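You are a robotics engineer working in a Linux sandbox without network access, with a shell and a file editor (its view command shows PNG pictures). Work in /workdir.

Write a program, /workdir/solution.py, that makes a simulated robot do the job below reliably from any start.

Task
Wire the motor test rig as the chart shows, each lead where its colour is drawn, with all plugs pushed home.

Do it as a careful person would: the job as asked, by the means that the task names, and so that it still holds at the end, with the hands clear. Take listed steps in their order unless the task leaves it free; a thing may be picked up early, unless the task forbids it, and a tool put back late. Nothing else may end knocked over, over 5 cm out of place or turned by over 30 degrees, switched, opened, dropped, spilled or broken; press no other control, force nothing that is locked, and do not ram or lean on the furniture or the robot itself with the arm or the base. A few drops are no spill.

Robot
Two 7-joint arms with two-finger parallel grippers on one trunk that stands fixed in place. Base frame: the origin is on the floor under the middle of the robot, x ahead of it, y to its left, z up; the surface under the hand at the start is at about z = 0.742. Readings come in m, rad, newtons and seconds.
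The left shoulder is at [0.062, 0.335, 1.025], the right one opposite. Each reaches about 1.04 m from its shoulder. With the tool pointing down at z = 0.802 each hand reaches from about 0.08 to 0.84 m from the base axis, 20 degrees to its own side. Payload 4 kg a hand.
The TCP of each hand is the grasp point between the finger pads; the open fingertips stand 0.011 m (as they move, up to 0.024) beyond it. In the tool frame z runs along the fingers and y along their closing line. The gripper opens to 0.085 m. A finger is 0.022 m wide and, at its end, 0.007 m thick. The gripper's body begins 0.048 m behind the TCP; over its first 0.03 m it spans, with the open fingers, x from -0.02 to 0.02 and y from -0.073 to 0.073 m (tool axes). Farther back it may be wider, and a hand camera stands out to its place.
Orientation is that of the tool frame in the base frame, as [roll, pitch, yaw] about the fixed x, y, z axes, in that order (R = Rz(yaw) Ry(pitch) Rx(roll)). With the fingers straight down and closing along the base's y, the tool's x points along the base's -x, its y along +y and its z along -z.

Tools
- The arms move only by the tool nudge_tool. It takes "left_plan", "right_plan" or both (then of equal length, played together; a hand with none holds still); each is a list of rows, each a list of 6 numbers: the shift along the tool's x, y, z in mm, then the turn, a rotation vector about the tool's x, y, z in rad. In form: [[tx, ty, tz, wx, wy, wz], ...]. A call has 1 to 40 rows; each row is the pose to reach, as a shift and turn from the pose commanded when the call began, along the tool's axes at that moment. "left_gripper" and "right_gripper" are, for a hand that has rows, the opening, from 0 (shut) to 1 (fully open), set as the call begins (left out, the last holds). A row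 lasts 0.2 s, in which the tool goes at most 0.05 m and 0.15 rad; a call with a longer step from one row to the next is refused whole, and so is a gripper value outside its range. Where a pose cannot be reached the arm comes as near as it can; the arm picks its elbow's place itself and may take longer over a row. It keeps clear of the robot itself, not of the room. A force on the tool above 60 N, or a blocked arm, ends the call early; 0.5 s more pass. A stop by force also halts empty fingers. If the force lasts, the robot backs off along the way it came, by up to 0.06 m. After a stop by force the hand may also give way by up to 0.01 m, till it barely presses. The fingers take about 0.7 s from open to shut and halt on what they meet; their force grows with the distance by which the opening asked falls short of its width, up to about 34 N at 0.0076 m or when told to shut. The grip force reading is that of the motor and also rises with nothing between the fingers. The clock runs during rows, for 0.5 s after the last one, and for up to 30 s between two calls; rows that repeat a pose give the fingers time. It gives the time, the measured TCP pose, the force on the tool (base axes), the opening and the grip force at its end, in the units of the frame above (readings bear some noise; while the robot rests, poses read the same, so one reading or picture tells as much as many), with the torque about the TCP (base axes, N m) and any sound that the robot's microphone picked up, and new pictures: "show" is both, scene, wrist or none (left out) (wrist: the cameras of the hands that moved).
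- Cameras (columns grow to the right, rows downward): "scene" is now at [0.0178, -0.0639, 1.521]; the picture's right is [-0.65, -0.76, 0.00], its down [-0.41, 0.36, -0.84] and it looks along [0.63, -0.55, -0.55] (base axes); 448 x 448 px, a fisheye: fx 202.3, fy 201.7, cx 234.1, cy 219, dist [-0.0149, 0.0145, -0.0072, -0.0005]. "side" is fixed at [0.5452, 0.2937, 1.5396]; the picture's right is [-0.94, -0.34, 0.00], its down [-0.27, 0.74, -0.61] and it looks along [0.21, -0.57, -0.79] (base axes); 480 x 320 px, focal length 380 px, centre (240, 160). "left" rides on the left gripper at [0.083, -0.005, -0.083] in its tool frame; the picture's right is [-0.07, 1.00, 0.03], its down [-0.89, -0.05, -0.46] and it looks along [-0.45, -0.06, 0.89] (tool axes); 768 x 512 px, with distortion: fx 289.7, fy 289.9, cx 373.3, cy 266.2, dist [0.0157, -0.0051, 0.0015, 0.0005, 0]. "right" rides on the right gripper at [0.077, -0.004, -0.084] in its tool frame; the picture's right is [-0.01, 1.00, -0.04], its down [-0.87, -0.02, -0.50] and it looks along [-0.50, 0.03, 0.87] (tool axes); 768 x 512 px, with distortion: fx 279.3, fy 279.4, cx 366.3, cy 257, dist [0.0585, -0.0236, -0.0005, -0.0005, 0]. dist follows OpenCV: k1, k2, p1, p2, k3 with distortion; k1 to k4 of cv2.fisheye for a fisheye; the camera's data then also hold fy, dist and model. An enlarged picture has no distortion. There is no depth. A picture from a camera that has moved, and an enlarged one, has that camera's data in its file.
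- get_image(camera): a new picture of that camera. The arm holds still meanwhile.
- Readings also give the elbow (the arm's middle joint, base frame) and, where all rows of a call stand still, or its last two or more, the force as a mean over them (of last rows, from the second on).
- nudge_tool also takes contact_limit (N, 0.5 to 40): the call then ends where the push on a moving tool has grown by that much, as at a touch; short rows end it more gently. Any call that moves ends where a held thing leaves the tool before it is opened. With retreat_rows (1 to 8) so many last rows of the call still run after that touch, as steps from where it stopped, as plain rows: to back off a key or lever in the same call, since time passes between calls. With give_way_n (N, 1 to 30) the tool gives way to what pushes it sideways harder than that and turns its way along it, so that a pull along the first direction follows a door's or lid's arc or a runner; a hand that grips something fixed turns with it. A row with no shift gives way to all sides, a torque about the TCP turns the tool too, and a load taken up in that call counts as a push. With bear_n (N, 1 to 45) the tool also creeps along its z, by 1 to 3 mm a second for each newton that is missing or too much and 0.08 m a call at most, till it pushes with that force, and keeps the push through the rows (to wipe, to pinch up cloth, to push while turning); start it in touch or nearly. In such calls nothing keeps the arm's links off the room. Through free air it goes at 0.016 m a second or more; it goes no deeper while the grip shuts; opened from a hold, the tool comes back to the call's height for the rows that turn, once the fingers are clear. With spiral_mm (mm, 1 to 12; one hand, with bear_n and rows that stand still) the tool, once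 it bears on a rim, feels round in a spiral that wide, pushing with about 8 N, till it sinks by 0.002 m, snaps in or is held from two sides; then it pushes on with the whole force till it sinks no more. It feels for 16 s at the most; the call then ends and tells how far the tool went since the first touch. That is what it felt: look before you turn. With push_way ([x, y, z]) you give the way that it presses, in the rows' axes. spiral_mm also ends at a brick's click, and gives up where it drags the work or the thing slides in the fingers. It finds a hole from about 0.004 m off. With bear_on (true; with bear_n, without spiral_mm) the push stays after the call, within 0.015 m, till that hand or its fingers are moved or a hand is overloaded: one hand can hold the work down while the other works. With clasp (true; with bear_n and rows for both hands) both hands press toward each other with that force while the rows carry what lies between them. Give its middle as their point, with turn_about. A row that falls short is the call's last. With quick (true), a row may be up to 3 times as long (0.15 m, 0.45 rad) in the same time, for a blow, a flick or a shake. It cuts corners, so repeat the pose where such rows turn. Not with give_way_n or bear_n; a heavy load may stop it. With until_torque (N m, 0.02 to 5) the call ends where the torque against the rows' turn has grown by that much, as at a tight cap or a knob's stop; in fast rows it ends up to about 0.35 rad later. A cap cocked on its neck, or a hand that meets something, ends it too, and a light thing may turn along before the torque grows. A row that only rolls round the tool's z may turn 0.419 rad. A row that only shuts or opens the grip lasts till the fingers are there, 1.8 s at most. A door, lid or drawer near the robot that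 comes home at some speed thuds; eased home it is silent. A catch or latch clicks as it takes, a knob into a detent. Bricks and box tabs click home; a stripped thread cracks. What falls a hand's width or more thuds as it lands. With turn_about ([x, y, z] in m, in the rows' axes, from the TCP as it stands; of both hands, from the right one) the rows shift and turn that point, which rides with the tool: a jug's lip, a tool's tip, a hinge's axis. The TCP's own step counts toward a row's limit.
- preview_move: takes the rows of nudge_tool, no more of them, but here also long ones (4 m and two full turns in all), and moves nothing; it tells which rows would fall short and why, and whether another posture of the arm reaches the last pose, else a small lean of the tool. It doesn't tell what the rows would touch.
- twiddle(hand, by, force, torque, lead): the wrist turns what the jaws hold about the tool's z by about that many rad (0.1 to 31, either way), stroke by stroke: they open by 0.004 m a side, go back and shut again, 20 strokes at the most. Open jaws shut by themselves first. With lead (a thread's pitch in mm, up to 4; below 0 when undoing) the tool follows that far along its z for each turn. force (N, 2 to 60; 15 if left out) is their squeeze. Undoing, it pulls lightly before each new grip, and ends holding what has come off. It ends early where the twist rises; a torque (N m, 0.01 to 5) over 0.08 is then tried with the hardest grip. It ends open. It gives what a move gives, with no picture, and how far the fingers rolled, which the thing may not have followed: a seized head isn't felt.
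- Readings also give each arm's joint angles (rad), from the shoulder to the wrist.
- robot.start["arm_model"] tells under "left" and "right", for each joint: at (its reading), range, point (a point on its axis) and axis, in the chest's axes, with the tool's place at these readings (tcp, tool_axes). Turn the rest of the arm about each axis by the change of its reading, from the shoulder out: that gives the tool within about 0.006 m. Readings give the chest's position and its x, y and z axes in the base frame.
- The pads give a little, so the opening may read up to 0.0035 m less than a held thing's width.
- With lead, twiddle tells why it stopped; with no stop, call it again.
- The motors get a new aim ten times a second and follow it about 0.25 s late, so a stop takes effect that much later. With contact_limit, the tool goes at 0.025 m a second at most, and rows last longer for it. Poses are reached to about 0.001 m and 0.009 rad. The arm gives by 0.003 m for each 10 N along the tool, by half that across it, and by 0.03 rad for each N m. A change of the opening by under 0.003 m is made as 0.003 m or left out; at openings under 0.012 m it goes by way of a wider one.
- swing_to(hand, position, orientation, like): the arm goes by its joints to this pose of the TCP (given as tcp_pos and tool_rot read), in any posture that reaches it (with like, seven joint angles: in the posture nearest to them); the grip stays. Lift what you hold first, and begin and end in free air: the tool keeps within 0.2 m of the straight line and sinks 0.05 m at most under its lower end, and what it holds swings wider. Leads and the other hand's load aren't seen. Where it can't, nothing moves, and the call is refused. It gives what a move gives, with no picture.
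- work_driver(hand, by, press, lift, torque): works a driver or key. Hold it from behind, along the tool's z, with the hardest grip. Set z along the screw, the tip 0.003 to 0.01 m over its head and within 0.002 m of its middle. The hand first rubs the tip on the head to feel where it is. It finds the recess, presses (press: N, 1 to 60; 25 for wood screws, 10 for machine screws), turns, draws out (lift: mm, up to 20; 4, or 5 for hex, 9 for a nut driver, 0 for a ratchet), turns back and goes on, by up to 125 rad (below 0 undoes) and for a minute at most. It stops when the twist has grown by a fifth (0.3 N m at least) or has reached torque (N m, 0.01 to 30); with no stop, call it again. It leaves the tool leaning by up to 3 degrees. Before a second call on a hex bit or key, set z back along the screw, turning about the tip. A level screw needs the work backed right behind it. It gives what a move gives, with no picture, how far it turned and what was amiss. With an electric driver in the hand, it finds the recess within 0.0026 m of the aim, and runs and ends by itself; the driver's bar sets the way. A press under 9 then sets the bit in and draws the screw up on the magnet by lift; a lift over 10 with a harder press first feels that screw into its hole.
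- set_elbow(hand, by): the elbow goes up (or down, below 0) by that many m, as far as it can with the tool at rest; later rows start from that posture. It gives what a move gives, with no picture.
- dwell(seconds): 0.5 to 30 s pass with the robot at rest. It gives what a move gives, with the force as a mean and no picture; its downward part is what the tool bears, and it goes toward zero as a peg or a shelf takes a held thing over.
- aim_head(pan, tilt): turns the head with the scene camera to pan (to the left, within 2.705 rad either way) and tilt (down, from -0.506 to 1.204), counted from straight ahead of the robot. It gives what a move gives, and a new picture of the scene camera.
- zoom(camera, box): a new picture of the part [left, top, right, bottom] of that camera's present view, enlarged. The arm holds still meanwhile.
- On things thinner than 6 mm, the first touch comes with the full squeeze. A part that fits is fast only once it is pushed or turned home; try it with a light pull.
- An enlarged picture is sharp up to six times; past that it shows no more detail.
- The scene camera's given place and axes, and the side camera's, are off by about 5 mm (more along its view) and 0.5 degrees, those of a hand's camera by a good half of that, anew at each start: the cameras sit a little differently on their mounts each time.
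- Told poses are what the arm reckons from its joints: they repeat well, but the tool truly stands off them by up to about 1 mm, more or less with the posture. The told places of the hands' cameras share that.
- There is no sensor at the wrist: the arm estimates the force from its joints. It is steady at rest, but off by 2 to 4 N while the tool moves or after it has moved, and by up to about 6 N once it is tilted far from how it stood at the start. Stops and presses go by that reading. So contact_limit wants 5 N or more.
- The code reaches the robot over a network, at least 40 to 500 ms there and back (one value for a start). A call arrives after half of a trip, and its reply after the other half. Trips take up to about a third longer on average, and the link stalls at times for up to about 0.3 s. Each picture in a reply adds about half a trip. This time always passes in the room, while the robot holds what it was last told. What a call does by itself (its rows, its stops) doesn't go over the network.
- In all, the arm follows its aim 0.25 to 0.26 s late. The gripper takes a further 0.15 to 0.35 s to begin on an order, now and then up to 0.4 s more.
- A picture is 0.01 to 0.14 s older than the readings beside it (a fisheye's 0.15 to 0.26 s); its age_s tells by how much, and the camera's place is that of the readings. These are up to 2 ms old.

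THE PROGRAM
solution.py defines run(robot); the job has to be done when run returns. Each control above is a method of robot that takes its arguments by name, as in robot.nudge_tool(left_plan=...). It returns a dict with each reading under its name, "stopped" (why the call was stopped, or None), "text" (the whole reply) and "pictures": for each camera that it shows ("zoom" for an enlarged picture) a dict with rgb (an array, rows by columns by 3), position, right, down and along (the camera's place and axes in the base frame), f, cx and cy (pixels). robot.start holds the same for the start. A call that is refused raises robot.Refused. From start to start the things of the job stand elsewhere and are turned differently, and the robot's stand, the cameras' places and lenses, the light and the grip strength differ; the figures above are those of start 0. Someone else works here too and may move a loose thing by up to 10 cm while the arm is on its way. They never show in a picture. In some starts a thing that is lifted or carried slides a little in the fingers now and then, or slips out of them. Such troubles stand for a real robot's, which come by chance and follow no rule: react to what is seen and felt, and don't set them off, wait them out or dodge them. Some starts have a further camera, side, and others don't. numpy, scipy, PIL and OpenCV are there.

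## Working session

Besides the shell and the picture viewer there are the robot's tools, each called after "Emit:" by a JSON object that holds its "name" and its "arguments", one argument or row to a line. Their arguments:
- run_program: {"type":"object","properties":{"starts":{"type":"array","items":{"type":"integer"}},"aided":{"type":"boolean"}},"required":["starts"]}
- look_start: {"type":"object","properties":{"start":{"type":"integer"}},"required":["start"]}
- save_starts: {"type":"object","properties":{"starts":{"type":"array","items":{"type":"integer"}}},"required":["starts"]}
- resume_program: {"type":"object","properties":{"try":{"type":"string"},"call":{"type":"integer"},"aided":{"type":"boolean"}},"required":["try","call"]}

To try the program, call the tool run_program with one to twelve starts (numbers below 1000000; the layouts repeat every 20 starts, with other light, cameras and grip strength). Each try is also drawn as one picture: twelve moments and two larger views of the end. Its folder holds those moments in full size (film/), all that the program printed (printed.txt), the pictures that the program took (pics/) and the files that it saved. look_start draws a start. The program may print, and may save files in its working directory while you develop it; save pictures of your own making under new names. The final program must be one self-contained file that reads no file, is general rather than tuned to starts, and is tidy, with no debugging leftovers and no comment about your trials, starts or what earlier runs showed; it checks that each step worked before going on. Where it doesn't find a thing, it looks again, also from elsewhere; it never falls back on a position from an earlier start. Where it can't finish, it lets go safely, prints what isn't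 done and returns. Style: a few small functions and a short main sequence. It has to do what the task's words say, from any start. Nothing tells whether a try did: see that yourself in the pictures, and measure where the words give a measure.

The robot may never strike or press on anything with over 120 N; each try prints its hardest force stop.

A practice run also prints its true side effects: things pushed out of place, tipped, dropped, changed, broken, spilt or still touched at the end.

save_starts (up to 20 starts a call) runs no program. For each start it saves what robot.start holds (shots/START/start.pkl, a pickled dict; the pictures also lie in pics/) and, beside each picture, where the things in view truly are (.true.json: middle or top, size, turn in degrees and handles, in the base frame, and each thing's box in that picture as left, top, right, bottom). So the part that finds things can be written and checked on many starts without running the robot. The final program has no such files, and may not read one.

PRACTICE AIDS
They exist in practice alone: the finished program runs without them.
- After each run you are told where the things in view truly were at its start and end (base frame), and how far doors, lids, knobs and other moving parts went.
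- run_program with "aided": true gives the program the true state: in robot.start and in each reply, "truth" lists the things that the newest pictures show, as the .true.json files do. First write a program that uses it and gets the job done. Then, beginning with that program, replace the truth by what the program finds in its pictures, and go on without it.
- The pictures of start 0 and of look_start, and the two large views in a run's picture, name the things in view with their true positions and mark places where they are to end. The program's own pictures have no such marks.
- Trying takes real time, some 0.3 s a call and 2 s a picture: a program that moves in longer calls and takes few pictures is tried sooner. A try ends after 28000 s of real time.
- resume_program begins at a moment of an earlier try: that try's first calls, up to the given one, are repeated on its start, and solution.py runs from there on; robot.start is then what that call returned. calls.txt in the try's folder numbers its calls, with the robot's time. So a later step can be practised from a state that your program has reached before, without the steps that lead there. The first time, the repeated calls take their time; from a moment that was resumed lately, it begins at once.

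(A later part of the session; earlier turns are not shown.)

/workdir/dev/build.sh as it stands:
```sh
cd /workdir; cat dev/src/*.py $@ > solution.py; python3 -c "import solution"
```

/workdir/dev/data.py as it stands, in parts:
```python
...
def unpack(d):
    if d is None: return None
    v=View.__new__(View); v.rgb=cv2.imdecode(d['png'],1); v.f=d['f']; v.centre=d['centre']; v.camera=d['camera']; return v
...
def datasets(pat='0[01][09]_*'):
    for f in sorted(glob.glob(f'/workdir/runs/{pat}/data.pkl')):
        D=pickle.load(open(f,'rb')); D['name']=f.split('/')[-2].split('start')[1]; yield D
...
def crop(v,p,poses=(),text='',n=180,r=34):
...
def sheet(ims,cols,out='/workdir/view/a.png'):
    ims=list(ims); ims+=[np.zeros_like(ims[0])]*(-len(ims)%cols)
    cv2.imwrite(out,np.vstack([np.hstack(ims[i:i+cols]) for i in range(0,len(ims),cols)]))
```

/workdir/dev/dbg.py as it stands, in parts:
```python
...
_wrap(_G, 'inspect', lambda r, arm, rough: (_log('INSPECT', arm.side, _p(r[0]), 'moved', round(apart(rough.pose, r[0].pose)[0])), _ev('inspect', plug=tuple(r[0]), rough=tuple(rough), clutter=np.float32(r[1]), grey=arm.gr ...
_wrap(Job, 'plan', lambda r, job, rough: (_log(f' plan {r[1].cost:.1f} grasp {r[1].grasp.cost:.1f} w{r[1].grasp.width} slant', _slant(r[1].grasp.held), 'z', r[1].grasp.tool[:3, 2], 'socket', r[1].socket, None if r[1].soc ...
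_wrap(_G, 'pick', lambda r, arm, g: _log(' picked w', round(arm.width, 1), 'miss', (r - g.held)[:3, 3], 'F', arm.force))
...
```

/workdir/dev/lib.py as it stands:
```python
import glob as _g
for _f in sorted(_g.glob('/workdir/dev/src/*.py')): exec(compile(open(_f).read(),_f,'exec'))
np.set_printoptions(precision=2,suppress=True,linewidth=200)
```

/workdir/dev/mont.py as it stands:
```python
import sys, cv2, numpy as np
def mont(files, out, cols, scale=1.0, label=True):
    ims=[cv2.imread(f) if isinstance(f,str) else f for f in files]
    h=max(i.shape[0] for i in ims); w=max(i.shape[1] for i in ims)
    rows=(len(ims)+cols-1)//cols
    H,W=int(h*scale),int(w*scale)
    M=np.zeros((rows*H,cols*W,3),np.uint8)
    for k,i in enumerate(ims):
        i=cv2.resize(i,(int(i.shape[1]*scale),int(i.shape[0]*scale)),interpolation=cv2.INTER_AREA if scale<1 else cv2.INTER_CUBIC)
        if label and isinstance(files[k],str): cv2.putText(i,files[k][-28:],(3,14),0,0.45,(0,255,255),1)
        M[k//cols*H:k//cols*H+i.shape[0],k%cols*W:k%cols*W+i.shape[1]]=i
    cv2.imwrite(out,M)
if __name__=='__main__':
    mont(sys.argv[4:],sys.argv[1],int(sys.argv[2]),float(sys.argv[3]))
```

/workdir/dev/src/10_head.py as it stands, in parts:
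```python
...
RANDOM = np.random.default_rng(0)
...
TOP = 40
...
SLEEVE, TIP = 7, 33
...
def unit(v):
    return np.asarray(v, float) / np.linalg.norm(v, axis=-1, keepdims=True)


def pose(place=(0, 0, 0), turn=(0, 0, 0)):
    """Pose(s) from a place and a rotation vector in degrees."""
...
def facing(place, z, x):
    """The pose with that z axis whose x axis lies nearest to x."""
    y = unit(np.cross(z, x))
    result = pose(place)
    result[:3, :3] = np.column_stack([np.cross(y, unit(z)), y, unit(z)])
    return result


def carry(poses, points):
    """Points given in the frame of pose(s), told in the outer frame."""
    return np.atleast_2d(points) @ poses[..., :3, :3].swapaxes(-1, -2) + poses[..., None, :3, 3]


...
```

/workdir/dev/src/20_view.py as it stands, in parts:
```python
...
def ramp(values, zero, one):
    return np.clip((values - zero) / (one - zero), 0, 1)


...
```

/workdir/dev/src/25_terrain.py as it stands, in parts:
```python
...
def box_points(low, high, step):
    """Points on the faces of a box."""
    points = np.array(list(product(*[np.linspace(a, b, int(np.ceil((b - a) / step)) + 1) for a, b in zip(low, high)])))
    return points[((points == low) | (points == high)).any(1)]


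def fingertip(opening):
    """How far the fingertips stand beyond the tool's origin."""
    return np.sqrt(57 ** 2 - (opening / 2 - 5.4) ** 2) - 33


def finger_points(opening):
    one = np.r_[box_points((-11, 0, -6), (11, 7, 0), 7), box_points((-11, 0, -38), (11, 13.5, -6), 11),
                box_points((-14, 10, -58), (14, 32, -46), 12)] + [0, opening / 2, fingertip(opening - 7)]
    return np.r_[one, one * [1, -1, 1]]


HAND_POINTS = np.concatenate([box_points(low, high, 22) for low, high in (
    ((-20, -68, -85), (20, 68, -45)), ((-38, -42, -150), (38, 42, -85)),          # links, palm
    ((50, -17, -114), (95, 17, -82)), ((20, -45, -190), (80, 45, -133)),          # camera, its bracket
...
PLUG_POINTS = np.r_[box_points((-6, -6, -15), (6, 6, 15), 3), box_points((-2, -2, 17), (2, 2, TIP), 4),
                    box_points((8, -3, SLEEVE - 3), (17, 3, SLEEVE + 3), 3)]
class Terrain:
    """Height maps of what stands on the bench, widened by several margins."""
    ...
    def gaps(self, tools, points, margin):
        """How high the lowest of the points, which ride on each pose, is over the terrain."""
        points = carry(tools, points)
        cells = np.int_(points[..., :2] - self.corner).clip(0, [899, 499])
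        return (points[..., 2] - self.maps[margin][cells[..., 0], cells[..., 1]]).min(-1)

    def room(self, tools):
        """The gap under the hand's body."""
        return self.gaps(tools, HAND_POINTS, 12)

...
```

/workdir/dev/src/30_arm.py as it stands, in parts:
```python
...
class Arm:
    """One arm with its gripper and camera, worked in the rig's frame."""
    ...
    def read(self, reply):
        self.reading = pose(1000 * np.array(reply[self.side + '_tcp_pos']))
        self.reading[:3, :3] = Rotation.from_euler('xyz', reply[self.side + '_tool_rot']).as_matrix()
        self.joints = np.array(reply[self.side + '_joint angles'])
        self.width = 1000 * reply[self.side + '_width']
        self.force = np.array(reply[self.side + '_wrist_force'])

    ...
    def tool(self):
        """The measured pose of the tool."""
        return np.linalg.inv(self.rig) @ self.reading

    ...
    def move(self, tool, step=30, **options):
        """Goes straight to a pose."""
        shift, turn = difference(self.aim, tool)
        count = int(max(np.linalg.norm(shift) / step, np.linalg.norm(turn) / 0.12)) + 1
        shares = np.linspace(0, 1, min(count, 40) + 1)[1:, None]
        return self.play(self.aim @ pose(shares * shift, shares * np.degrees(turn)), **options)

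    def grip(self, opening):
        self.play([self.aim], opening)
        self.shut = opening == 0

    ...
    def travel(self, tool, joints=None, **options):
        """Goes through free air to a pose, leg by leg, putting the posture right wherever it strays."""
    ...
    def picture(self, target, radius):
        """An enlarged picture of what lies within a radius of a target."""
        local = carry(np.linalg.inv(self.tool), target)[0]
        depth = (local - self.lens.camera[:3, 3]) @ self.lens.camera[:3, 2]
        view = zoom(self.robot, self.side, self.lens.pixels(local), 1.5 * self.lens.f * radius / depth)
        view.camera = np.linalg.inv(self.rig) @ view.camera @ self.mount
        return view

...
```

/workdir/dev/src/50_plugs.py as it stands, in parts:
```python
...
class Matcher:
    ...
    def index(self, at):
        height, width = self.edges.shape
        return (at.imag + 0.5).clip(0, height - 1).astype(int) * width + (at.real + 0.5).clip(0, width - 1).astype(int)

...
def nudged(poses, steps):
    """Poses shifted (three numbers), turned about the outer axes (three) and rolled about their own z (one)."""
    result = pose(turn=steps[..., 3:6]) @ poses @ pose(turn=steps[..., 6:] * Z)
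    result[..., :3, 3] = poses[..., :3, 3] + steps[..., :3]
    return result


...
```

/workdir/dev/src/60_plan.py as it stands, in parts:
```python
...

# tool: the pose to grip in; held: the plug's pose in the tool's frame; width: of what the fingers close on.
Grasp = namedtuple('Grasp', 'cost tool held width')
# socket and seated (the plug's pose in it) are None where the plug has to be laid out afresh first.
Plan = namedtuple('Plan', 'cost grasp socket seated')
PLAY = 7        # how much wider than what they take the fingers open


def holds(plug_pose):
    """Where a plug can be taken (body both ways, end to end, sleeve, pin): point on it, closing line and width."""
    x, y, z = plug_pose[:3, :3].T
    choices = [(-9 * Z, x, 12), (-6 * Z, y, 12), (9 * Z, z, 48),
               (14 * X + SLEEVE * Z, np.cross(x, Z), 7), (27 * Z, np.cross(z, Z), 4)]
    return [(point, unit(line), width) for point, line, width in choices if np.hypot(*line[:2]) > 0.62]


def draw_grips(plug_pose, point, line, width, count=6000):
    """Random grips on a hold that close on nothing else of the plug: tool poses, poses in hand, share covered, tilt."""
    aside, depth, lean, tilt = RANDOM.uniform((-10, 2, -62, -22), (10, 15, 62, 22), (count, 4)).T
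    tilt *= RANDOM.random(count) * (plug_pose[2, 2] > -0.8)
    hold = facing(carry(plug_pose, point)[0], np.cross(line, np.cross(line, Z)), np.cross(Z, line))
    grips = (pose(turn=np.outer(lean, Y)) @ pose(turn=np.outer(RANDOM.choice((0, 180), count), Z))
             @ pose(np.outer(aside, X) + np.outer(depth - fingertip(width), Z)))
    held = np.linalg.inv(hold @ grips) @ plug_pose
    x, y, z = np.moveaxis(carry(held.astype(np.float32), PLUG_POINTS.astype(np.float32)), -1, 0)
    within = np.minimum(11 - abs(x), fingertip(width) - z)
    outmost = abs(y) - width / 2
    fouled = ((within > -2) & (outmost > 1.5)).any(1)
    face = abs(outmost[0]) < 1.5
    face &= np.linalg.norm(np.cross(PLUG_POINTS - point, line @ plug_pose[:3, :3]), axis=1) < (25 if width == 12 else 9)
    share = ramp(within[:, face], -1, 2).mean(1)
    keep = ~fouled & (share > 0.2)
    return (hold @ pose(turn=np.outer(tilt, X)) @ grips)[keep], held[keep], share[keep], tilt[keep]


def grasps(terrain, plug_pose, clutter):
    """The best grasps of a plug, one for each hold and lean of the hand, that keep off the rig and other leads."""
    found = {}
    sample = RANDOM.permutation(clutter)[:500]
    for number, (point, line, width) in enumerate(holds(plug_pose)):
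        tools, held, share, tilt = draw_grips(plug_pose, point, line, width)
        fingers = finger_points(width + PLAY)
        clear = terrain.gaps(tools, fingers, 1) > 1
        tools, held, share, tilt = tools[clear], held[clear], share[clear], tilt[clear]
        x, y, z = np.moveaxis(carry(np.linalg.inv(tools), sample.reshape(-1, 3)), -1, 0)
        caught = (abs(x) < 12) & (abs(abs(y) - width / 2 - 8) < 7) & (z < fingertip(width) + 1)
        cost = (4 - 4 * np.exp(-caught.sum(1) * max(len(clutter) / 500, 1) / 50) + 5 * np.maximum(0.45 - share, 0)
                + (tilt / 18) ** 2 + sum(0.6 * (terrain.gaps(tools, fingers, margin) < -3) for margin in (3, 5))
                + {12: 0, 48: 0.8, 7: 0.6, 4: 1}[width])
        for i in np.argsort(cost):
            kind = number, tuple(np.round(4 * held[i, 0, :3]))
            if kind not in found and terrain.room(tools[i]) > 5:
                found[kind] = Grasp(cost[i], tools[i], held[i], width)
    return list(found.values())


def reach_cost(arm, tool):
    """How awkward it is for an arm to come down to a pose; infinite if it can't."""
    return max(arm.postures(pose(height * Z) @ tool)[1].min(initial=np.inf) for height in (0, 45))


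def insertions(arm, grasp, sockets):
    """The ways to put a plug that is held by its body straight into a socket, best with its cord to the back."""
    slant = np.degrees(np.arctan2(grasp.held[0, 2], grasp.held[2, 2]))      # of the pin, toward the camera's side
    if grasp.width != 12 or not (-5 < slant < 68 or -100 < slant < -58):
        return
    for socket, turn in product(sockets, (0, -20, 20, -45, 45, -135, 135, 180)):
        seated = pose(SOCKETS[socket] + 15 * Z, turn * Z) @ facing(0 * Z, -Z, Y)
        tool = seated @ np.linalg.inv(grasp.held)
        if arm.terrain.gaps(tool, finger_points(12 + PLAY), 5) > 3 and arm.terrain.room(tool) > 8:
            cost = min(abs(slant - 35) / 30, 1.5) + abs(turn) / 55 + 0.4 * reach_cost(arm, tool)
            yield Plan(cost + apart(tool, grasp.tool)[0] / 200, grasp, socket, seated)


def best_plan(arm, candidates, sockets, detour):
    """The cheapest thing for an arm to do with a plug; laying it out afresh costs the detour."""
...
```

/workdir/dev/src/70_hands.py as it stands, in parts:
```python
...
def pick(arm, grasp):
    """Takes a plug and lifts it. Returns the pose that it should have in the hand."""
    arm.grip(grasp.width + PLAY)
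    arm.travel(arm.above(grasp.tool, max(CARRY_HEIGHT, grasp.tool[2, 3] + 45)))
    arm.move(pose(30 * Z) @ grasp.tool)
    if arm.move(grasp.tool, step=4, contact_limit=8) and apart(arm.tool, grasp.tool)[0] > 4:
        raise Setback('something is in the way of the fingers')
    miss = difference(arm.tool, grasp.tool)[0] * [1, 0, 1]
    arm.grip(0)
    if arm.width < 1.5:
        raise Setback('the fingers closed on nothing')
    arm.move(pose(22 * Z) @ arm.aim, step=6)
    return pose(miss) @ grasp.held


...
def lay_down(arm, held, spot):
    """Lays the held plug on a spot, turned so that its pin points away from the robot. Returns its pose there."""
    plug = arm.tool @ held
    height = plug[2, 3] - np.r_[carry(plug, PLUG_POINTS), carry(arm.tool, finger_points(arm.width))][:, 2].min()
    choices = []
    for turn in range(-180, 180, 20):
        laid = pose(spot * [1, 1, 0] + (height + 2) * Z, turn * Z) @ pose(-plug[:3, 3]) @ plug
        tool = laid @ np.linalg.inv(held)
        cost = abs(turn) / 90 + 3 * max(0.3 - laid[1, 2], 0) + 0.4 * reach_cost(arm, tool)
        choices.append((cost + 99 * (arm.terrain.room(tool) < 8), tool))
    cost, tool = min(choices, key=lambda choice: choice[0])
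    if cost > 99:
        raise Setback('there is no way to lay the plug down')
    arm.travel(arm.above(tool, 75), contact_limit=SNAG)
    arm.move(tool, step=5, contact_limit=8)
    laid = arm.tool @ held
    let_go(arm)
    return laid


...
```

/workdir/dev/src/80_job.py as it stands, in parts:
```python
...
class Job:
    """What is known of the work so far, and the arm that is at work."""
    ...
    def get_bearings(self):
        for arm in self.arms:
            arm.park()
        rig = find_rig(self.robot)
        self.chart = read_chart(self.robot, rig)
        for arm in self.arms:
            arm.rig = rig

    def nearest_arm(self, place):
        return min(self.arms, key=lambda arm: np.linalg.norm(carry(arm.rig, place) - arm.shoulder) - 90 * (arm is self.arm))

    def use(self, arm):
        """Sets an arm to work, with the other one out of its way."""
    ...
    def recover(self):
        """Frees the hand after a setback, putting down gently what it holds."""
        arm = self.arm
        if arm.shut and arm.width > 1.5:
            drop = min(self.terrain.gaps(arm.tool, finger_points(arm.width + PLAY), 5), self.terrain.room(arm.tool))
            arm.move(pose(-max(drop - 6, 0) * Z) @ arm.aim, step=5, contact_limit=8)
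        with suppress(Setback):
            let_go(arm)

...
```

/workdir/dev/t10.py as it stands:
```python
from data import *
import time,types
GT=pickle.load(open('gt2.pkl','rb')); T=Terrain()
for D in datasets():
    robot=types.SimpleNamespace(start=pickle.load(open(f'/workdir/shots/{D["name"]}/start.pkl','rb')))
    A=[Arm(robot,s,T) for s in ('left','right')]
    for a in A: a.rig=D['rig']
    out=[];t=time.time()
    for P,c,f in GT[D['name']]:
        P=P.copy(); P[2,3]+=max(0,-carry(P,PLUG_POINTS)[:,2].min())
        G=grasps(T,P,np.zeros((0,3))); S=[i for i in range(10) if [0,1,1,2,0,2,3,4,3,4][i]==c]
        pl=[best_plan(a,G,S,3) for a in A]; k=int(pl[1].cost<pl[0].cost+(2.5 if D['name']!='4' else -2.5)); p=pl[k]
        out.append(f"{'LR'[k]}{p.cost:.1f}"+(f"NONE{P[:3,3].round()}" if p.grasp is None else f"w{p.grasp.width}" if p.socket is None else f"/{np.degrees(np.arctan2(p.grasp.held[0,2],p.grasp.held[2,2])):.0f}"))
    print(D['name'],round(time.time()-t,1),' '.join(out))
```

```bash
cd /workdir/dev && cat > exp6.py <<'E'

def run(robot):
    np.set_printoptions(precision=1,suppress=True,linewidth=200)
    job=Job(robot); job.get_bearings(); A=job.use(job.nearest_arm(0*Y)); print(job.chart)
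    A.grip(12)
    for yaw in (0,45,90):
        R=pose(turn=yaw*Z)@facing(0*Z,-Z,Y)
        A.travel(pose([-285,0,120])@R); out=[]
        for d in ((3,6,9,12,16,20,26,32,37) if yaw<90 else (3,20,37)):
            A.move(pose([-280,0,TOP+24-d])@R)
            s=A.move(pose([-256,0,TOP+24-d])@R,step=0.6,contact_limit=7)
            out.append(f"{TOP+24-A.tool[2,3]:.0f}:{-250-A.tool[0,3]:.1f}({(A.force@A.rig[:3,:3])[0]:.0f}N)")
            A.move(pose([-280,0,TOP+24-d])@R)
        print(yaw,round(A.width,1),' '.join(out))
        A.move(pose([-285,0,120])@R)
    print(s)
    A.picture(A.tool[:3,3],50)
E
sh build.sh dev/exp6.py
```

```text
(no output)
```

Emit:
{"name": "run_program", "arguments": {
  "starts": [1]
}}

```text
start 1: the program ran to its end; ended at 261 s after 109 calls; force stops 0; side effects: none; picture: runs/011_start1/film.png
truly, at the start (base frame, m): black lead middle [0.863, 0.035, 0.746]; black plug middle [0.874, 0.115, 0.738], turned 63.0 degrees; black plug middle [0.814, 0.077, 0.738], turned -147.0 degrees; red lead middle [0.786, 0.004, 0.738]; red plug middle [0.714, 0.131, 0.739], turned 71.0 degrees; red plug middle [0.777, -0.118, 0.738], turned -166.0 degrees; orange lead middle [0.708, -0.189, 0.749]; orange plug middle [0.688, -0.276, 0.742], turned -9.0 degrees; orange plug middle [0.68, -0.143, 0.74], turned 15.0 degrees; yellow lead middle [0.718, -0.269, 0.738]; yellow plug middle [0.687, -0.1, 0.738], turned 121.0 degrees; yellow plug middle [0.691, -0.429, 0.741], turned -46.0 degrees; blue lead middle [0.784, -0.299, 0.762]; blue plug middle [0.825, -0.329, 0.739], turned 111.0 degrees; blue plug middle [0.69, -0.234, 0.741], turned 28.0 degrees; knurled nut middle [0.587, 0.188, 0.74], turned -81.0 degrees
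truly, at the end (base frame, m): black lead middle [0.863, 0.035, 0.746]; black plug middle [0.874, 0.115, 0.738], turned 63.0 degrees; black plug middle [0.814, 0.077, 0.738], turned -147.0 degrees; red lead middle [0.786, 0.004, 0.738]; red plug middle [0.714, 0.131, 0.739], turned 71.0 degrees; red plug middle [0.777, -0.118, 0.738], turned -166.0 degrees; orange lead middle [0.708, -0.189, 0.749]; orange plug middle [0.688, -0.276, 0.742], turned -9.0 degrees; orange plug middle [0.68, -0.143, 0.74], turned 15.0 degrees; yellow lead middle [0.718, -0.269, 0.738]; yellow plug middle [0.687, -0.1, 0.738], turned 121.0 degrees; yellow plug middle [0.691, -0.429, 0.741], turned -46.0 degrees; blue lead middle [0.784, -0.299, 0.762]; blue plug middle [0.825, -0.329, 0.739], turned 111.0 degrees; blue plug middle [0.69, -0.234, 0.741], turned 28.0 degrees; knurled nut middle [0.587, 0.188, 0.74], turned -81.0 degrees
[0 1 1 2 0 2 3 4 3 4]
0 12.4 3:12.1(-2N) 6:6.6(-4N) 8:8.2(-5N) 12:19.5(-3N) 16:19.6(-2N) 20:19.7(-2N) 26:19.6(-3N) 32:20.1(-4N) 37:20.7(-4N)
45 12.4 3:17.1(-3N) 6:17.0(-4N) 9:18.5(-4N) 12:18.9(-3N) 16:18.8(-3N) 21:18.8(-3N) 26:19.0(-2N) 32:19.2(-2N) 37:19.6(-2N)
90 12.4 3:11.0(-4N) 19:11.1(-3N) 38:11.2(-4N)
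stopped in row 38 (right hand): the force on the tool changed by as much as was asked; the commanded pose now lies on the row's line, as far along as the tool got
```

```bash
cd /workdir/dev && python3 - <<'E'
p='/workdir/dev/src/25_terrain.py'; s=open(p).read()
s=s.replace("""box_points((-11, 0, -6), (11, 7, 0), 7), box_points((-11, 0, -38), (11, 13.5, -6), 11),
                box_points(""","""box_points((-11, 0, 0), (11, 6.5, 0), 4.4), box_points((-11, 0, -36), (11, 6.5, -6), 11),
                box_points((-7, 13.3, -36), (7, 13.3, -7), 7.5), box_points(""")
open(p,'w').write(s)
p='/workdir/dev/src/60_plan.py'; s=open(p).read()
s=s.replace("'cost tool held width'","'cost tool held width opening'").replace("PLAY = 7 ","PLAY = 8 ")
s=s.replace("    tilt *= RANDOM","    lean *= RANDOM.choice((0.3, 1), count)\n    tilt *= RANDOM")
a=s.index("    for number, (point"); b=s.index("        clear =")
s=s[:a]+'''    for number, ((point, line, width), play) in enumerate(product(holds(plug_pose), (PLAY, 5))):
        tools, held, share, tilt = draw_grips(plug_pose, point, line, width)
        fingers = finger_points(width + play)
'''+s[b:]
s=s.replace("4: 1}[width])","4: 1}[width] + 1.3 * (play < PLAY))").replace("held[i], width)","held[i], width, width + play)")
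open(p,'w').write(s)
p='/workdir/dev/src/70_hands.py'; s=open(p).read()
s=s.replace("arm.grip(grasp.width + PLAY)","arm.grip(grasp.opening)")
open(p,'w').write(s)
E
python3 t10.py
```

```text
0 4.8 R2.6/35 R3.6w7 R3.6w7 R2.4/50 R4.2w7 R4.3w7 LinfNONE[-72.  87.   7.] R4.9w4 R3.7w7 R3.6w7
1 5.2 R6.3w48 R2.4/45 R3.8w48 R4.2w7 R4.4w48 R3.6w7 LinfNONE[-94.  95.   7.] R3.9w48 LinfNONE[-288.  293.    6.] R4.0w48
10 6.5 R2.1/44 R0.7/34 R3.8w48 R5.5w12 LinfNONE[-13.  96.   8.] R3.3w12 R3.6w7 R3.6w7 R2.0/38 R3.3w12
14 5.3 R3.2w12 R6.3w12 R3.4w12 R3.9w48 R4.2w7 R3.8w7 LinfNONE[-88.  91.   9.] R4.0w4 R2.4/49 R4.2w12
15 5.2 R3.3w12 R3.4w12 R4.3w4 R5.0w48 R2.2/30 R6.7w4 R2.3/33 R3.6w7 R4.6w4 R3.6w12
16 5.9 R3.6w7 R3.6w7 R3.6w7 R0.8/36 LinfNONE[59. 96.  7.] R3.9w48 R2.0/36 R3.8w48 R3.4/45 R4.0w48
2 5.5 R3.2w12 R3.8w48 LinfNONE[168.  81.  20.] R3.3w12 R3.7w7 R3.6w7 R2.7/38 R5.0w4 R2.4/43 R4.0w48
3 5.4 R3.2w12 R1.6/51 R3.6w7 R3.1/57 R3.8w48 LinfNONE[-118.   88.    8.] R4.2w48 R3.8w12 R3.6w12 R3.9w48
4 5.6 L4.3w12 LinfNONE[284.  71.   6.] L3.8w48 L3.4w12 L2.3/36 L3.1w12 LinfNONE[-71.  96.   8.] L2.1/34 L2.3/33 L3.4w12
5 5.2 R2.7/55 R3.6w7 R3.6w7 R3.8w48 R5.0w48 R3.6w12 R3.6w7 R3.6w7 R5.0w48 R3.9w48
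8 4.9 R2.0/44 LinfNONE[236.  96.   7.] R3.8w48 LinfNONE[103.  88.   9.] R3.3w12 R4.0w4 LinfNONE[-82.  82.   9.] R2.0/37 R4.2w48
```

```bash
cd /workdir/dev && python3 - <<'E'
p='/workdir/dev/src/25_terrain.py'; s=open(p).read()
s=s.replace("box_points((-14, 10, -58), (14, 32, -46), 12)]","box_points((-14, 10, -46), (14, 32, -46), 10),\n                box_points((-19, 0, -60), (19, 38, -60), 13)]").replace("(20, 68, -45)","(20, 68, -65)")
open(p,'w').write(s)
E
cat > t11.py <<'E'
from data import *
import time,types
GT=pickle.load(open('gt2.pkl','rb')); T=Terrain(); ims=[]
for D in datasets():
    robot=types.SimpleNamespace(start=pickle.load(open(f'/workdir/shots/{D["name"]}/start.pkl','rb')))
    A=[Arm(robot,s,T) for s in ('left','right')]
    for a in A: a.rig=D['rig']
    for (P,c,f),(p,vs) in zip(GT[D['name']],D['close']):
        P=P.copy(); P[2,3]+=max(0,-carry(P,PLUG_POINTS)[:,2].min())
        G=grasps(T,P,np.zeros((0,3)))
        if min(best_plan(a,G,[],3).cost for a in A)<99: continue
        o=[]
        for point,line,w in holds(P):
            tools=draw_grips(P,point,line,w)[0]; n=len(tools); tools=tools[T.gaps(tools,finger_points(w+5),1)>1]; m=len(tools); tools=tools[T.room(tools)>5]
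            o.append(f'w{w}:{n}/{m}/{len(tools)}/{sum(min(reach_cost(a,t) for a in A)<99 for t in tools[:200])}')
        print(D['name'],P[:3,3].round(),carry(D['rig'],P[:3,3])[0,:2].round(),*o)
        ims.append(crop(unpack(vs[0]),P[:3,3],[P],D['name'],n=220,r=50))
sheet(ims,7)
E
python3 t11.py
```

```text
0 [-72.  87.   7.] [ 655. -191.] w12:2415/0/0/0 w48:6000/0/0/0 w7:842/0/0/0 w4:1993/0/0/0
1 [-94.  95.   7.] [692. -92.] w12:2467/0/0/0 w48:6000/0/0/0 w7:870/0/0/0 w4:1946/0/0/0
1 [-288.  293.    6.] [882. 110.] w12:2463/40/0/0 w48:6000/0/0/0 w7:929/5/0/0 w4:1973/173/0/0
10 [-13.  96.   8.] [ 639. -359.] w12:2517/0/0/0 w48:6000/0/0/0 w7:805/0/0/0 w4:1927/0/0/0
3 [-118.   88.    8.] [ 695. -229.] w12:2328/3/0/0 w48:6000/0/0/0 w7:785/0/0/0 w4:2057/0/0/0
4 [-71.  96.   8.] [621. 336.] w12:2531/0/0/0 w48:6000/0/0/0 w7:830/0/0/0 w4:1851/0/0/0
8 [236.  96.   7.] [ 625. -640.] w12:2480/0/0/0 w48:6000/0/0/0 w7:859/0/0/0 w4:1911/0/0/0
8 [103.  88.   9.] [ 645. -508.] w12:2487/0/0/0 w48:6000/0/0/0 w7:869/0/0/0 w4:1875/0/0/0
8 [-82.  82.   9.] [ 676. -326.] w12:2462/0/0/0 w48:6000/0/0/0 w7:754/0/0/0 w4:1852/1/1/1
```

View /workdir/view/a.png

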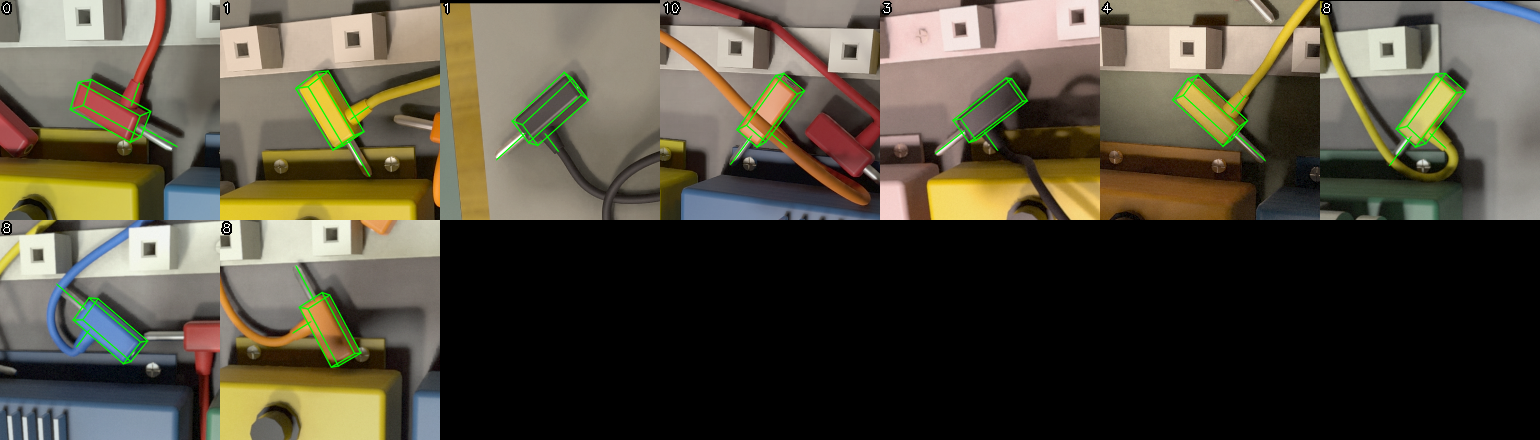

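```bash
cd /workdir/dev && python3 - <<'E'
p='/workdir/dev/src/25_terrain.py'; s=open(p).read()
a=s.index("def finger_points("); b=s.index("HAND_POINTS =")
s=s[:a]+'''# One finger, told from the middle of its tip's inner edge: pad, rib and links.
FINGER_POINTS = np.concatenate([box_points(*box) for box in (
    ((-11, 0, 0), (11, 6.5, 0), 4.4), ((-11, 0, -36), (11, 6.5, -6), 11), ((-7, 13.3, -36), (7, 13.3, -7), 7.5),
    ((-14, 10, -46), (14, 32, -46), 10), ((-19, 0, -60), (19, 38, -60), 13))])
'''+s[b:]
s=s.replace('''    def room(self''','''    def finger_gaps(self, tools, opening, margin):
        """The gap under the fingers at an opening."""
        tips = np.multiply.outer(opening / 2, Y) + np.multiply.outer(fingertip(opening - 6), Z)
        return np.minimum(*(self.gaps(tools @ pose(turn=turn * Z) @ pose(tips), FINGER_POINTS, margin) for turn in (0, 180)))

    def room(self''')
open(p,'w').write(s)
p='/workdir/dev/src/60_plan.py'; s=open(p).read()
a=s.index("def holds("); b=s.index("def reach_cost(")
s=s[:a]+'''def random_grips(plug_pose, count):
    """Poses of the fingertips' middle at random points of a plug, and whether each closes square to the body."""
    square = RANDOM.random(count) < 0.4
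    sides = plug_pose[:3, :2].T[np.hypot(*plug_pose[:2, :2]) > 0.62]
    line = np.where(square[:, None], RANDOM.choice(sides, count), unit(RANDOM.normal(size=(count, 3)) * [1, 1, 0]))
    skeleton = np.r_[np.outer(range(-12, 30, 3), Z), np.outer(range(11, 17), X) + SLEEVE * Z]
    frames = pose(carry(plug_pose, np.where(square[:, None], -7 * Z, RANDOM.choice(skeleton, count))))
    down = unit(np.cross(line, np.cross(line, Z)))
    frames[:, :3, :3] = np.stack([np.cross(line, down), line, down], 2)
    aside, depth, lean = RANDOM.uniform((-10, 2, -62), (10, 14, 62), (count, 3)).T
    near_upright = np.where(square, 1, RANDOM.uniform(0.2, 0.8, count))
    return frames @ pose(turn=np.outer(lean * near_upright, Y)) @ pose(np.outer(aside, X) + np.outer(depth * near_upright, Z)), square


def close_on(plug_pose, grips):
    """For each grip: where the plug's middle lies between the pads, its width there, and how poorly it is held."""
    x, y, z = np.moveaxis(carry(np.float32(np.linalg.inv(grips) @ plug_pose), np.float32(PLUG_POINTS)), -1, 0)
    within = np.minimum(11 - abs(x), -z)
    reach, touch, firm = [], [], []
    for side in (y, -y):
        reach.append(side.max(1, where=within > -2, initial=0))
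        touching = ramp(side - reach[-1][:, None], -2.5, 0) * ramp(within, -1, 2) + 1e-9
        touch.append(((x + 1j * z) * touching).sum(1) / touching.sum(1))
        firm.append(touching.sum(1))
    width = reach[0] + reach[1]
    poor = 2 * abs(touch[0] - touch[1]) / (width + 4) + 2.5 / np.sqrt(1 + np.minimum(*firm)) + 8 / (ramp(within, 0, 3).sum(1) + 0.1)
    return (reach[0] - reach[1]) / 2, width, poor


def grasps(terrain, plug_pose, clutter, count=24000):
    """The best grasps of a plug, one for each way to turn the hand, that keep off the rig and the other leads."""
    grips, square = random_grips(plug_pose, count)
    middle, width, cost = close_on(plug_pose, grips)
    grips, back = grips @ pose(np.outer(middle, Y)), pose(np.outer(-fingertip(width), Z))
    tilt = RANDOM.uniform(-25, 25, count) * RANDOM.random(count) ** 2 * (plug_pose[2, 2] > -0.8)
    tools = nudged(grips, np.c_[np.zeros((count, 3)), tilt[:, None] * np.cross(grips[:, :3, 1], Z), 0 * tilt]) @ back
    opening = width + RANDOM.uniform(4, PLAY + 2, count).clip(5, PLAY)
    cost = cost + (tilt / 18) ** 2 + 0.4 * (width + PLAY - opening)
    clear = np.flatnonzero((terrain.finger_gaps(tools, opening, 1) > 1) & (cost < 7) & (opening < 65))
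    cost[clear] += sum(0.5 * (terrain.finger_gaps(tools[clear], opening[clear], margin) < -3) for margin in (3, 5))
    x, y, z = np.moveaxis(carry(np.linalg.inv(tools[clear]), RANDOM.permutation(clutter)[:400]), -1, 0)
    caught = (abs(x) < 12) & (abs(abs(y) - width[clear, None] / 2 - 8) < 7) & (z < fingertip(0) + 1)
    cost[clear] += 4 - 4 * np.exp(-caught.sum(1) * max(len(clutter) / 400, 1) / 50)
    held, square, found = np.linalg.inv(grips @ back) @ plug_pose, square & (abs(width - 12) < 0.3), {}
    kinds = np.c_[square, np.round(held[:, 0, :3] * np.where(square, 4, 1.5)[:, None]), np.round(2 * tools[:, :2, 2])]
    for i in clear[np.argsort(cost[clear])]:
        if tuple(kinds[i]) not in found and terrain.room(tools[i]) > 5:
            found[tuple(kinds[i])] = Grasp(cost[i], tools[i], held[i], opening[i], square[i])
    return list(found.values())


'''+s[b:]
s=s.replace("'cost tool held width opening'","'cost tool held opening square'").replace("width: of what the fingers close on.","square: the pads lie flat on its body.")
s=s.replace("if grasp.width != 12 or not","if not grasp.square or not").replace("arm.terrain.gaps(tool, finger_points(12 + PLAY), 5)","arm.terrain.finger_gaps(tool, 12 + PLAY, 5)")
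open(p,'w').write(s)
p='/workdir/dev/src/70_hands.py'; s=open(p).read()
s=s.replace("np.r_[carry(plug, PLUG_POINTS), carry(arm.tool, finger_points(arm.width))]","np.r_[carry(plug, PLUG_POINTS), carry(arm.tool, tips)]").replace("    plug = arm.tool @ held\n","    plug = arm.tool @ held\n    tips = list(product((-11, 11), np.array([-0.5, 0.5]) * (arm.width + 22), [fingertip(arm.width)]))\n")
open(p,'w').write(s)
p='/workdir/dev/src/80_job.py'; s=open(p).read()
s=s.replace("self.terrain.gaps(arm.tool, finger_points(arm.width + PLAY), 5)","self.terrain.finger_gaps(arm.tool, arm.width + PLAY, 5)")
open(p,'w').write(s)
E
sed -i 's/w{r\[1\].grasp.width}/o{r[1].grasp.opening:.0f} sq{int(r[1].grasp.square)}/' dbg.py; sed -i 's/w{p.grasp.width}/o{p.grasp.opening:.0f}/' t10.py; python3 t10.py
```

```text
0 6.4 R3.6o20 R4.3o56 R4.0o20 R3.4/-86 R4.3o41 R4.3o41 R4.3o41 R4.6o42 R3.9o20 R3.9o20
1 7.1 R4.5o41 R3.8/-84 R4.5o57 R4.4o43 R4.5o57 R4.2o41 R4.5o39 R4.8o57 L7.1o53 R4.7o40
10 7.5 R3.5/-78 R1.3/36 R4.4o56 R4.3o42 R4.4o34 R3.7o20 R4.7o40 R4.4o15 R3.9o21 R4.3o57
14 6.1 R3.7o20 R4.8o41 R3.6o20 R4.4o56 R3.9o21 R4.2o33 R4.3o42 R4.8o13 R4.3o19 R4.2o20
15 6.6 R3.2/-79 R3.8o20 R5.1o56 R4.5o57 R3.7o20 R4.4o34 R3.7o20 R4.5o41 R4.7o43 R3.8o20
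16 6.4 R4.3o57 R4.4o38 R4.6o37 R1.4/32 R4.4o41 R4.2o41 R3.6/-77 R4.4o56 R4.8o57 R4.7o40
2 6.5 R3.6o20 R4.8o57 R4.3o34 R3.5/-87 R4.3o41 R4.3o32 R3.7o20 R4.5o33 R4.3o31 R4.1o32
3 6.6 R3.6o20 R3.0/-61 R3.9o20 R3.7/-82 R4.3o57 R4.5o42 R5.2o34 R3.8o20 R4.0o20 R5.0o56
4 6.1 LinfNONE[316. 146.   7.] L5.0o35 L3.9o20 L3.8o20 L3.7o20 L3.7o20 L4.3o41 L3.7o20 L3.7o20 L4.0o20
5 6.8 R3.5/-80 R4.3o57 R4.4o57 R4.3o57 R4.5o57 R3.9o20 R4.4o34 R4.6o40 R4.6o57 R4.4o57
8 5.2 R3.4/-79 R4.4o34 R4.3o57 R4.4o41 R3.7o20 R4.5o34 R4.5o34 R3.7o20 R4.8o40
```

```bash
cd /workdir/dev && sed -i 's/RANDOM.choice(sides, count)/RANDOM.choice(np.r_[sides, -sides], count)/' src/60_plan.py && cat > t12.py <<'E'
from data import *
import time,types
GT=pickle.load(open('gt2.pkl','rb')); T=Terrain()
for D in datasets():
    if D['name']!='15': continue
    robot=types.SimpleNamespace(start=pickle.load(open(f'/workdir/shots/{D["name"]}/start.pkl','rb')))
    a=Arm(robot,'right',T); a.rig=D['rig']
    P,c,f=GT['15'][4]; print(P)
    for g in grasps(T,P,np.zeros((0,3))):
        if g.square: print(round(g.cost,1),np.degrees(np.arctan2(g.held[0,2],g.held[2,2])).round(),g.tool[:3,2],round(g.opening),round(reach_cost(a,g.tool),1),min([round(p.cost,1) for p in insertions(a,g,[3,5])]+[99]))
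E
python3 t12.py | head -32
```

```text
[[ -0.2    0.02  -0.98  49.76]
 [ -0.98   0.05   0.2  215.09]
 [  0.05   1.     0.01   6.1 ]
 [  0.     0.     0.     1.  ]]
0.7 -92.0 [ 0.02 -0.02 -1.  ] 20 0.0 99
0.7 91.0 [ 0.01 -0.02 -1.  ] 20 0.0 99
0.8 101.0 [ 0.19 -0.   -0.98] 20 0.0 99
0.9 37.0 [-0.79  0.15 -0.6 ] 20 0.0 1.2
0.9 -41.0 [-0.75  0.12 -0.65] 20 0.0 99
0.9 40.0 [-0.76  0.17 -0.63] 20 0.0 1.2
1.0 45.0 [-0.71  0.13 -0.7 ] 20 0.0 1.4
1.0 -41.0 [-0.76  0.12 -0.64] 20 0.0 99
1.6 -103.0 [ 0.21 -0.02 -0.98] 18 0.0 99
1.8 -110.0 [ 0.33 -0.04 -0.94] 18 0.0 99
```

```bash
cd /workdir/dev && python3 t10.py; sh build.sh dev/dbg.py
```

```text
0 6.2 R2.5/35 R4.3o56 R3.9o20 R2.5/53 R4.2o41 R4.3o41 R4.3o41 R4.9o42 R3.9o20 R3.9o20
1 6.3 R4.5o41 R1.9/36 R4.4o56 R4.4o43 R4.5o57 R4.3o41 R4.3o32 R4.8o42 L6.4o55 R5.2o56
10 7.2 R2.1/44 R1.4/32 R4.4o39 R4.4o42 R4.4o33 R3.7o20 R4.3o15 R4.7o43 R1.9/33 R4.3o57
14 5.8 R3.5/-87 R4.9o41 R3.7o20 R4.4o56 R4.1o22 R4.2o20 R4.4o42 R4.7o12 R1.9/43 R4.2o20
15 6.5 R3.3/-88 R3.7o20 R5.1o55 R4.5o57 R2.0/35 R4.5o34 R2.1/37 R4.5o40 R4.6o43 R4.0o20
16 6.4 R4.3o56 R4.2o14 R4.4o56 R1.3/36 R4.3o41 R4.2o41 R2.0/33 R4.4o57 R3.0/49 R4.6o42
2 6.5 R3.7o20 R4.6o57 R4.3o35 R3.8o20 R3.9o21 R4.2o32 R2.4/39 R4.9o33 R1.9/34 R4.1o32
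3 7.3 R3.7o20 R1.9/51 R3.9o20 R3.0/52 R4.3o57 R4.5o41 R5.1o57 R3.9o20 R3.9o20 R4.8o57
4 6.8 L4.3o20 L4.5o34 L3.9o20 L3.8o20 L2.0/36 L3.7o20 L4.2o42 L1.8/35 L2.1/31 L3.7o20
5 6.1 R3.5/-75 R4.3o33 R4.3o57 R4.3o57 R4.4o43 R3.9o20 R4.4o57 R4.5o15 R4.4o57 R4.4o56
8 5.9 R1.5/33 R4.4o34 R4.3o57 R4.4o42 R2.6/50 R4.3o42 R4.4o34 R1.9/37 R4.8o56
```

```bash
cd /workdir; (for i in $(seq 1 12); do sleep 40; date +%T; ps -eo rss,pcpu,cmd --sort=-rss | head -5 | cut -c1-120; done > /tmp/ps.txt 2>&1 &)
```

```text
(no output)
```

Emit:
{"name": "run_program", "arguments": {
  "starts": [0,15,3]
}}

```text
start 0: the program ran to its end; ended at 2595 s after 1313 calls; force stops 0; side effects: none; picture: runs/012_start0/film.png
truly, at the start (base frame, m): black lead middle [0.736, -0.054, 0.758]; black plug middle [0.731, -0.013, 0.748], turned 0.0 degrees; black plug middle [0.659, 0.022, 0.748], turned -87.0 degrees; red lead middle [0.717, -0.145, 0.751]; red plug middle [0.656, -0.129, 0.751], turned -4.0 degrees; red plug middle [0.655, -0.201, 0.751], turned 74.0 degrees; orange lead middle [0.697, -0.453, 0.749]; orange plug middle [0.705, -0.57, 0.748], turned -68.0 degrees; orange plug middle [0.646, -0.479, 0.748], turned 157.0 degrees; yellow lead middle [0.734, -0.383, 0.75]; yellow plug middle [0.642, -0.285, 0.751], turned 152.0 degrees; yellow plug middle [0.706, -0.521, 0.748], turned -93.0 degrees; blue lead middle [0.676, -0.525, 0.759]; blue plug middle [0.599, -0.541, 0.749], turned 106.0 degrees; blue plug middle [0.637, -0.536, 0.748], turned 160.0 degrees; knurled nut middle [0.561, 0.194, 0.749], turned -110.0 degrees
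truly, at the end (base frame, m): black lead middle [0.736, -0.158, 0.765]; black plug middle [0.733, -0.124, 0.753], turned 104.0 degrees; black plug middle [0.735, -0.146, 0.749], turned 143.0 degrees; red lead middle [0.68, -0.164, 0.763]; red plug middle [0.665, -0.124, 0.749], turned 71.0 degrees; red plug middle [0.576, -0.142, 0.788], turned -93.0 degrees; orange lead middle [0.611, -0.295, 0.785]; orange plug middle [0.566, -0.29, 0.793], turned -66.0 degrees; orange plug middle [0.655, -0.3, 0.75], turned -125.0 degrees; yellow lead middle [0.631, -0.374, 0.776]; yellow plug middle [0.725, -0.374, 0.753], turned -25.0 degrees; yellow plug middle [0.553, -0.437, 0.788], turned -114.0 degrees; blue lead middle [0.648, -0.426, 0.789]; blue plug middle [0.639, -0.459, 0.754], turned 164.0 degrees
filled [2, 8]
sim 2595 real 3271 cpu 147

start 15: the program ran to its end; ended at 1549 s after 693 calls; force stops 0; side effects: none; picture: runs/012_start15/film.png
truly, at the start (base frame, m): black lead middle [0.761, -0.213, 0.745]; black plug middle [0.752, -0.119, 0.742], turned 72.0 degrees; black plug middle [0.652, -0.227, 0.743], turned 51.0 degrees; red lead middle [0.673, -0.316, 0.749]; red plug middle [0.628, -0.375, 0.744], turned 40.0 degrees; red plug middle [0.755, -0.342, 0.741], turned 170.0 degrees; orange lead middle [0.681, -0.467, 0.741]; orange plug middle [0.741, -0.426, 0.741], turned -23.0 degrees; orange plug middle [0.667, -0.627, 0.741], turned -99.0 degrees; yellow lead middle [0.646, -0.535, 0.742]; yellow plug middle [0.619, -0.418, 0.743], turned -13.0 degrees; yellow plug middle [0.58, -0.647, 0.742], turned 172.0 degrees; blue lead middle [0.639, -0.435, 0.747]; blue plug middle [0.577, -0.566, 0.744], turned -12.0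 degrees; blue plug middle [0.634, -0.283, 0.744], turned -12.0 degrees; knurled nut middle [0.577, 0.093, 0.743], turned -124.0 degrees
truly, at the end (base frame, m): black lead middle [0.63, -0.244, 0.771]; black plug middle [0.547, -0.331, 0.781], turned -102.0 degrees; black plug middle [0.59, -0.129, 0.787], turned -105.0 degrees; red lead middle [0.643, -0.215, 0.768]; red plug middle [0.582, -0.168, 0.781], turned -101.0 degrees; red plug middle [0.569, -0.232, 0.781], turned -104.0 degrees; orange lead middle [0.597, -0.354, 0.775]; orange plug middle [0.56, -0.271, 0.781], turned -100.0 degrees; orange plug middle [0.66, -0.503, 0.762], turned -136.0 degrees; yellow lead middle [0.605, -0.497, 0.767]; yellow plug middle [0.65, -0.488, 0.759], turned -178.0 degrees; yellow plug middle [0.506, -0.523, 0.781], turned -151.0 degrees; blue lead middle [0.594, -0.495, 0.782]; blue plug middle [0.522, -0.455, 0.787], turned -104.0 degrees; blue plug middle [0.507, -0.567, 0.796], turned -83.0 degrees
filled [0, 1, 2, 3, 4, 7, 8]
sim 1549 real 1976 cpu 78

start 3: the program ran to its end; ended at 2569 s after 1156 calls; force stops 1, the hardest at 68 N; side effects: none; picture: runs/012_start3/film.png
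truly, at the start (base frame, m): black lead middle [0.672, -0.303, 0.757]; black plug middle [0.688, -0.223, 0.743], turned -68.0 degrees; black plug middle [0.686, -0.349, 0.74], turned 2.0 degrees; red lead middle [0.808, -0.156, 0.746]; red plug middle [0.866, -0.11, 0.741], turned 50.0 degrees; red plug middle [0.855, -0.076, 0.742], turned -164.0 degrees; orange lead middle [0.801, -0.074, 0.738]; orange plug middle [0.75, -0.009, 0.74], turned 109.0 degrees; orange plug middle [0.76, -0.053, 0.741], turned 171.0 degrees; yellow lead middle [0.68, -0.574, 0.741]; yellow plug middle [0.644, -0.648, 0.745], turned 0.0 degrees; yellow plug middle [0.665, -0.578, 0.741], turned 81.0 degrees; blue lead middle [0.691, -0.56, 0.742]; blue plug middle [0.752, -0.506, 0.742], turned -80.0 degrees; blue plug middle [0.773, -0.587, 0.741], turned 20.0 degrees; crossbar middle [0.641, 0.346, 0.744], turned -118.0 degrees
truly, at the end (base frame, m): black lead middle [0.754, -0.291, 0.749]; black plug middle [0.772, -0.269, 0.741], turned -8.0 degrees; black plug middle [0.779, -0.337, 0.747], turned -81.0 degrees; red lead middle [0.743, -0.178, 0.759]; red plug middle [0.612, -0.223, 0.78], turned -96.0 degrees; red plug middle [0.859, -0.156, 0.744], turned 146.0 degrees; orange lead middle [0.717, -0.264, 0.752]; orange plug middle [0.842, -0.266, 0.743], turned -34.0 degrees; orange plug middle [0.607, -0.262, 0.78], turned -76.0 degrees; yellow lead middle [0.692, -0.417, 0.759]; yellow plug middle [0.592, -0.41, 0.783], turned -93.0 degrees; yellow plug middle [0.761, -0.435, 0.743], turned -30.0 degrees; blue lead middle [0.718, -0.494, 0.76]; blue plug middle [0.78, -0.537, 0.744], turned -133.0 degrees; blue plug middle [0.634, -0.479, 0.78], turned -47.0 degrees
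filled [2, 3, 6]
sim 2569 real 3055 cpu 130
```

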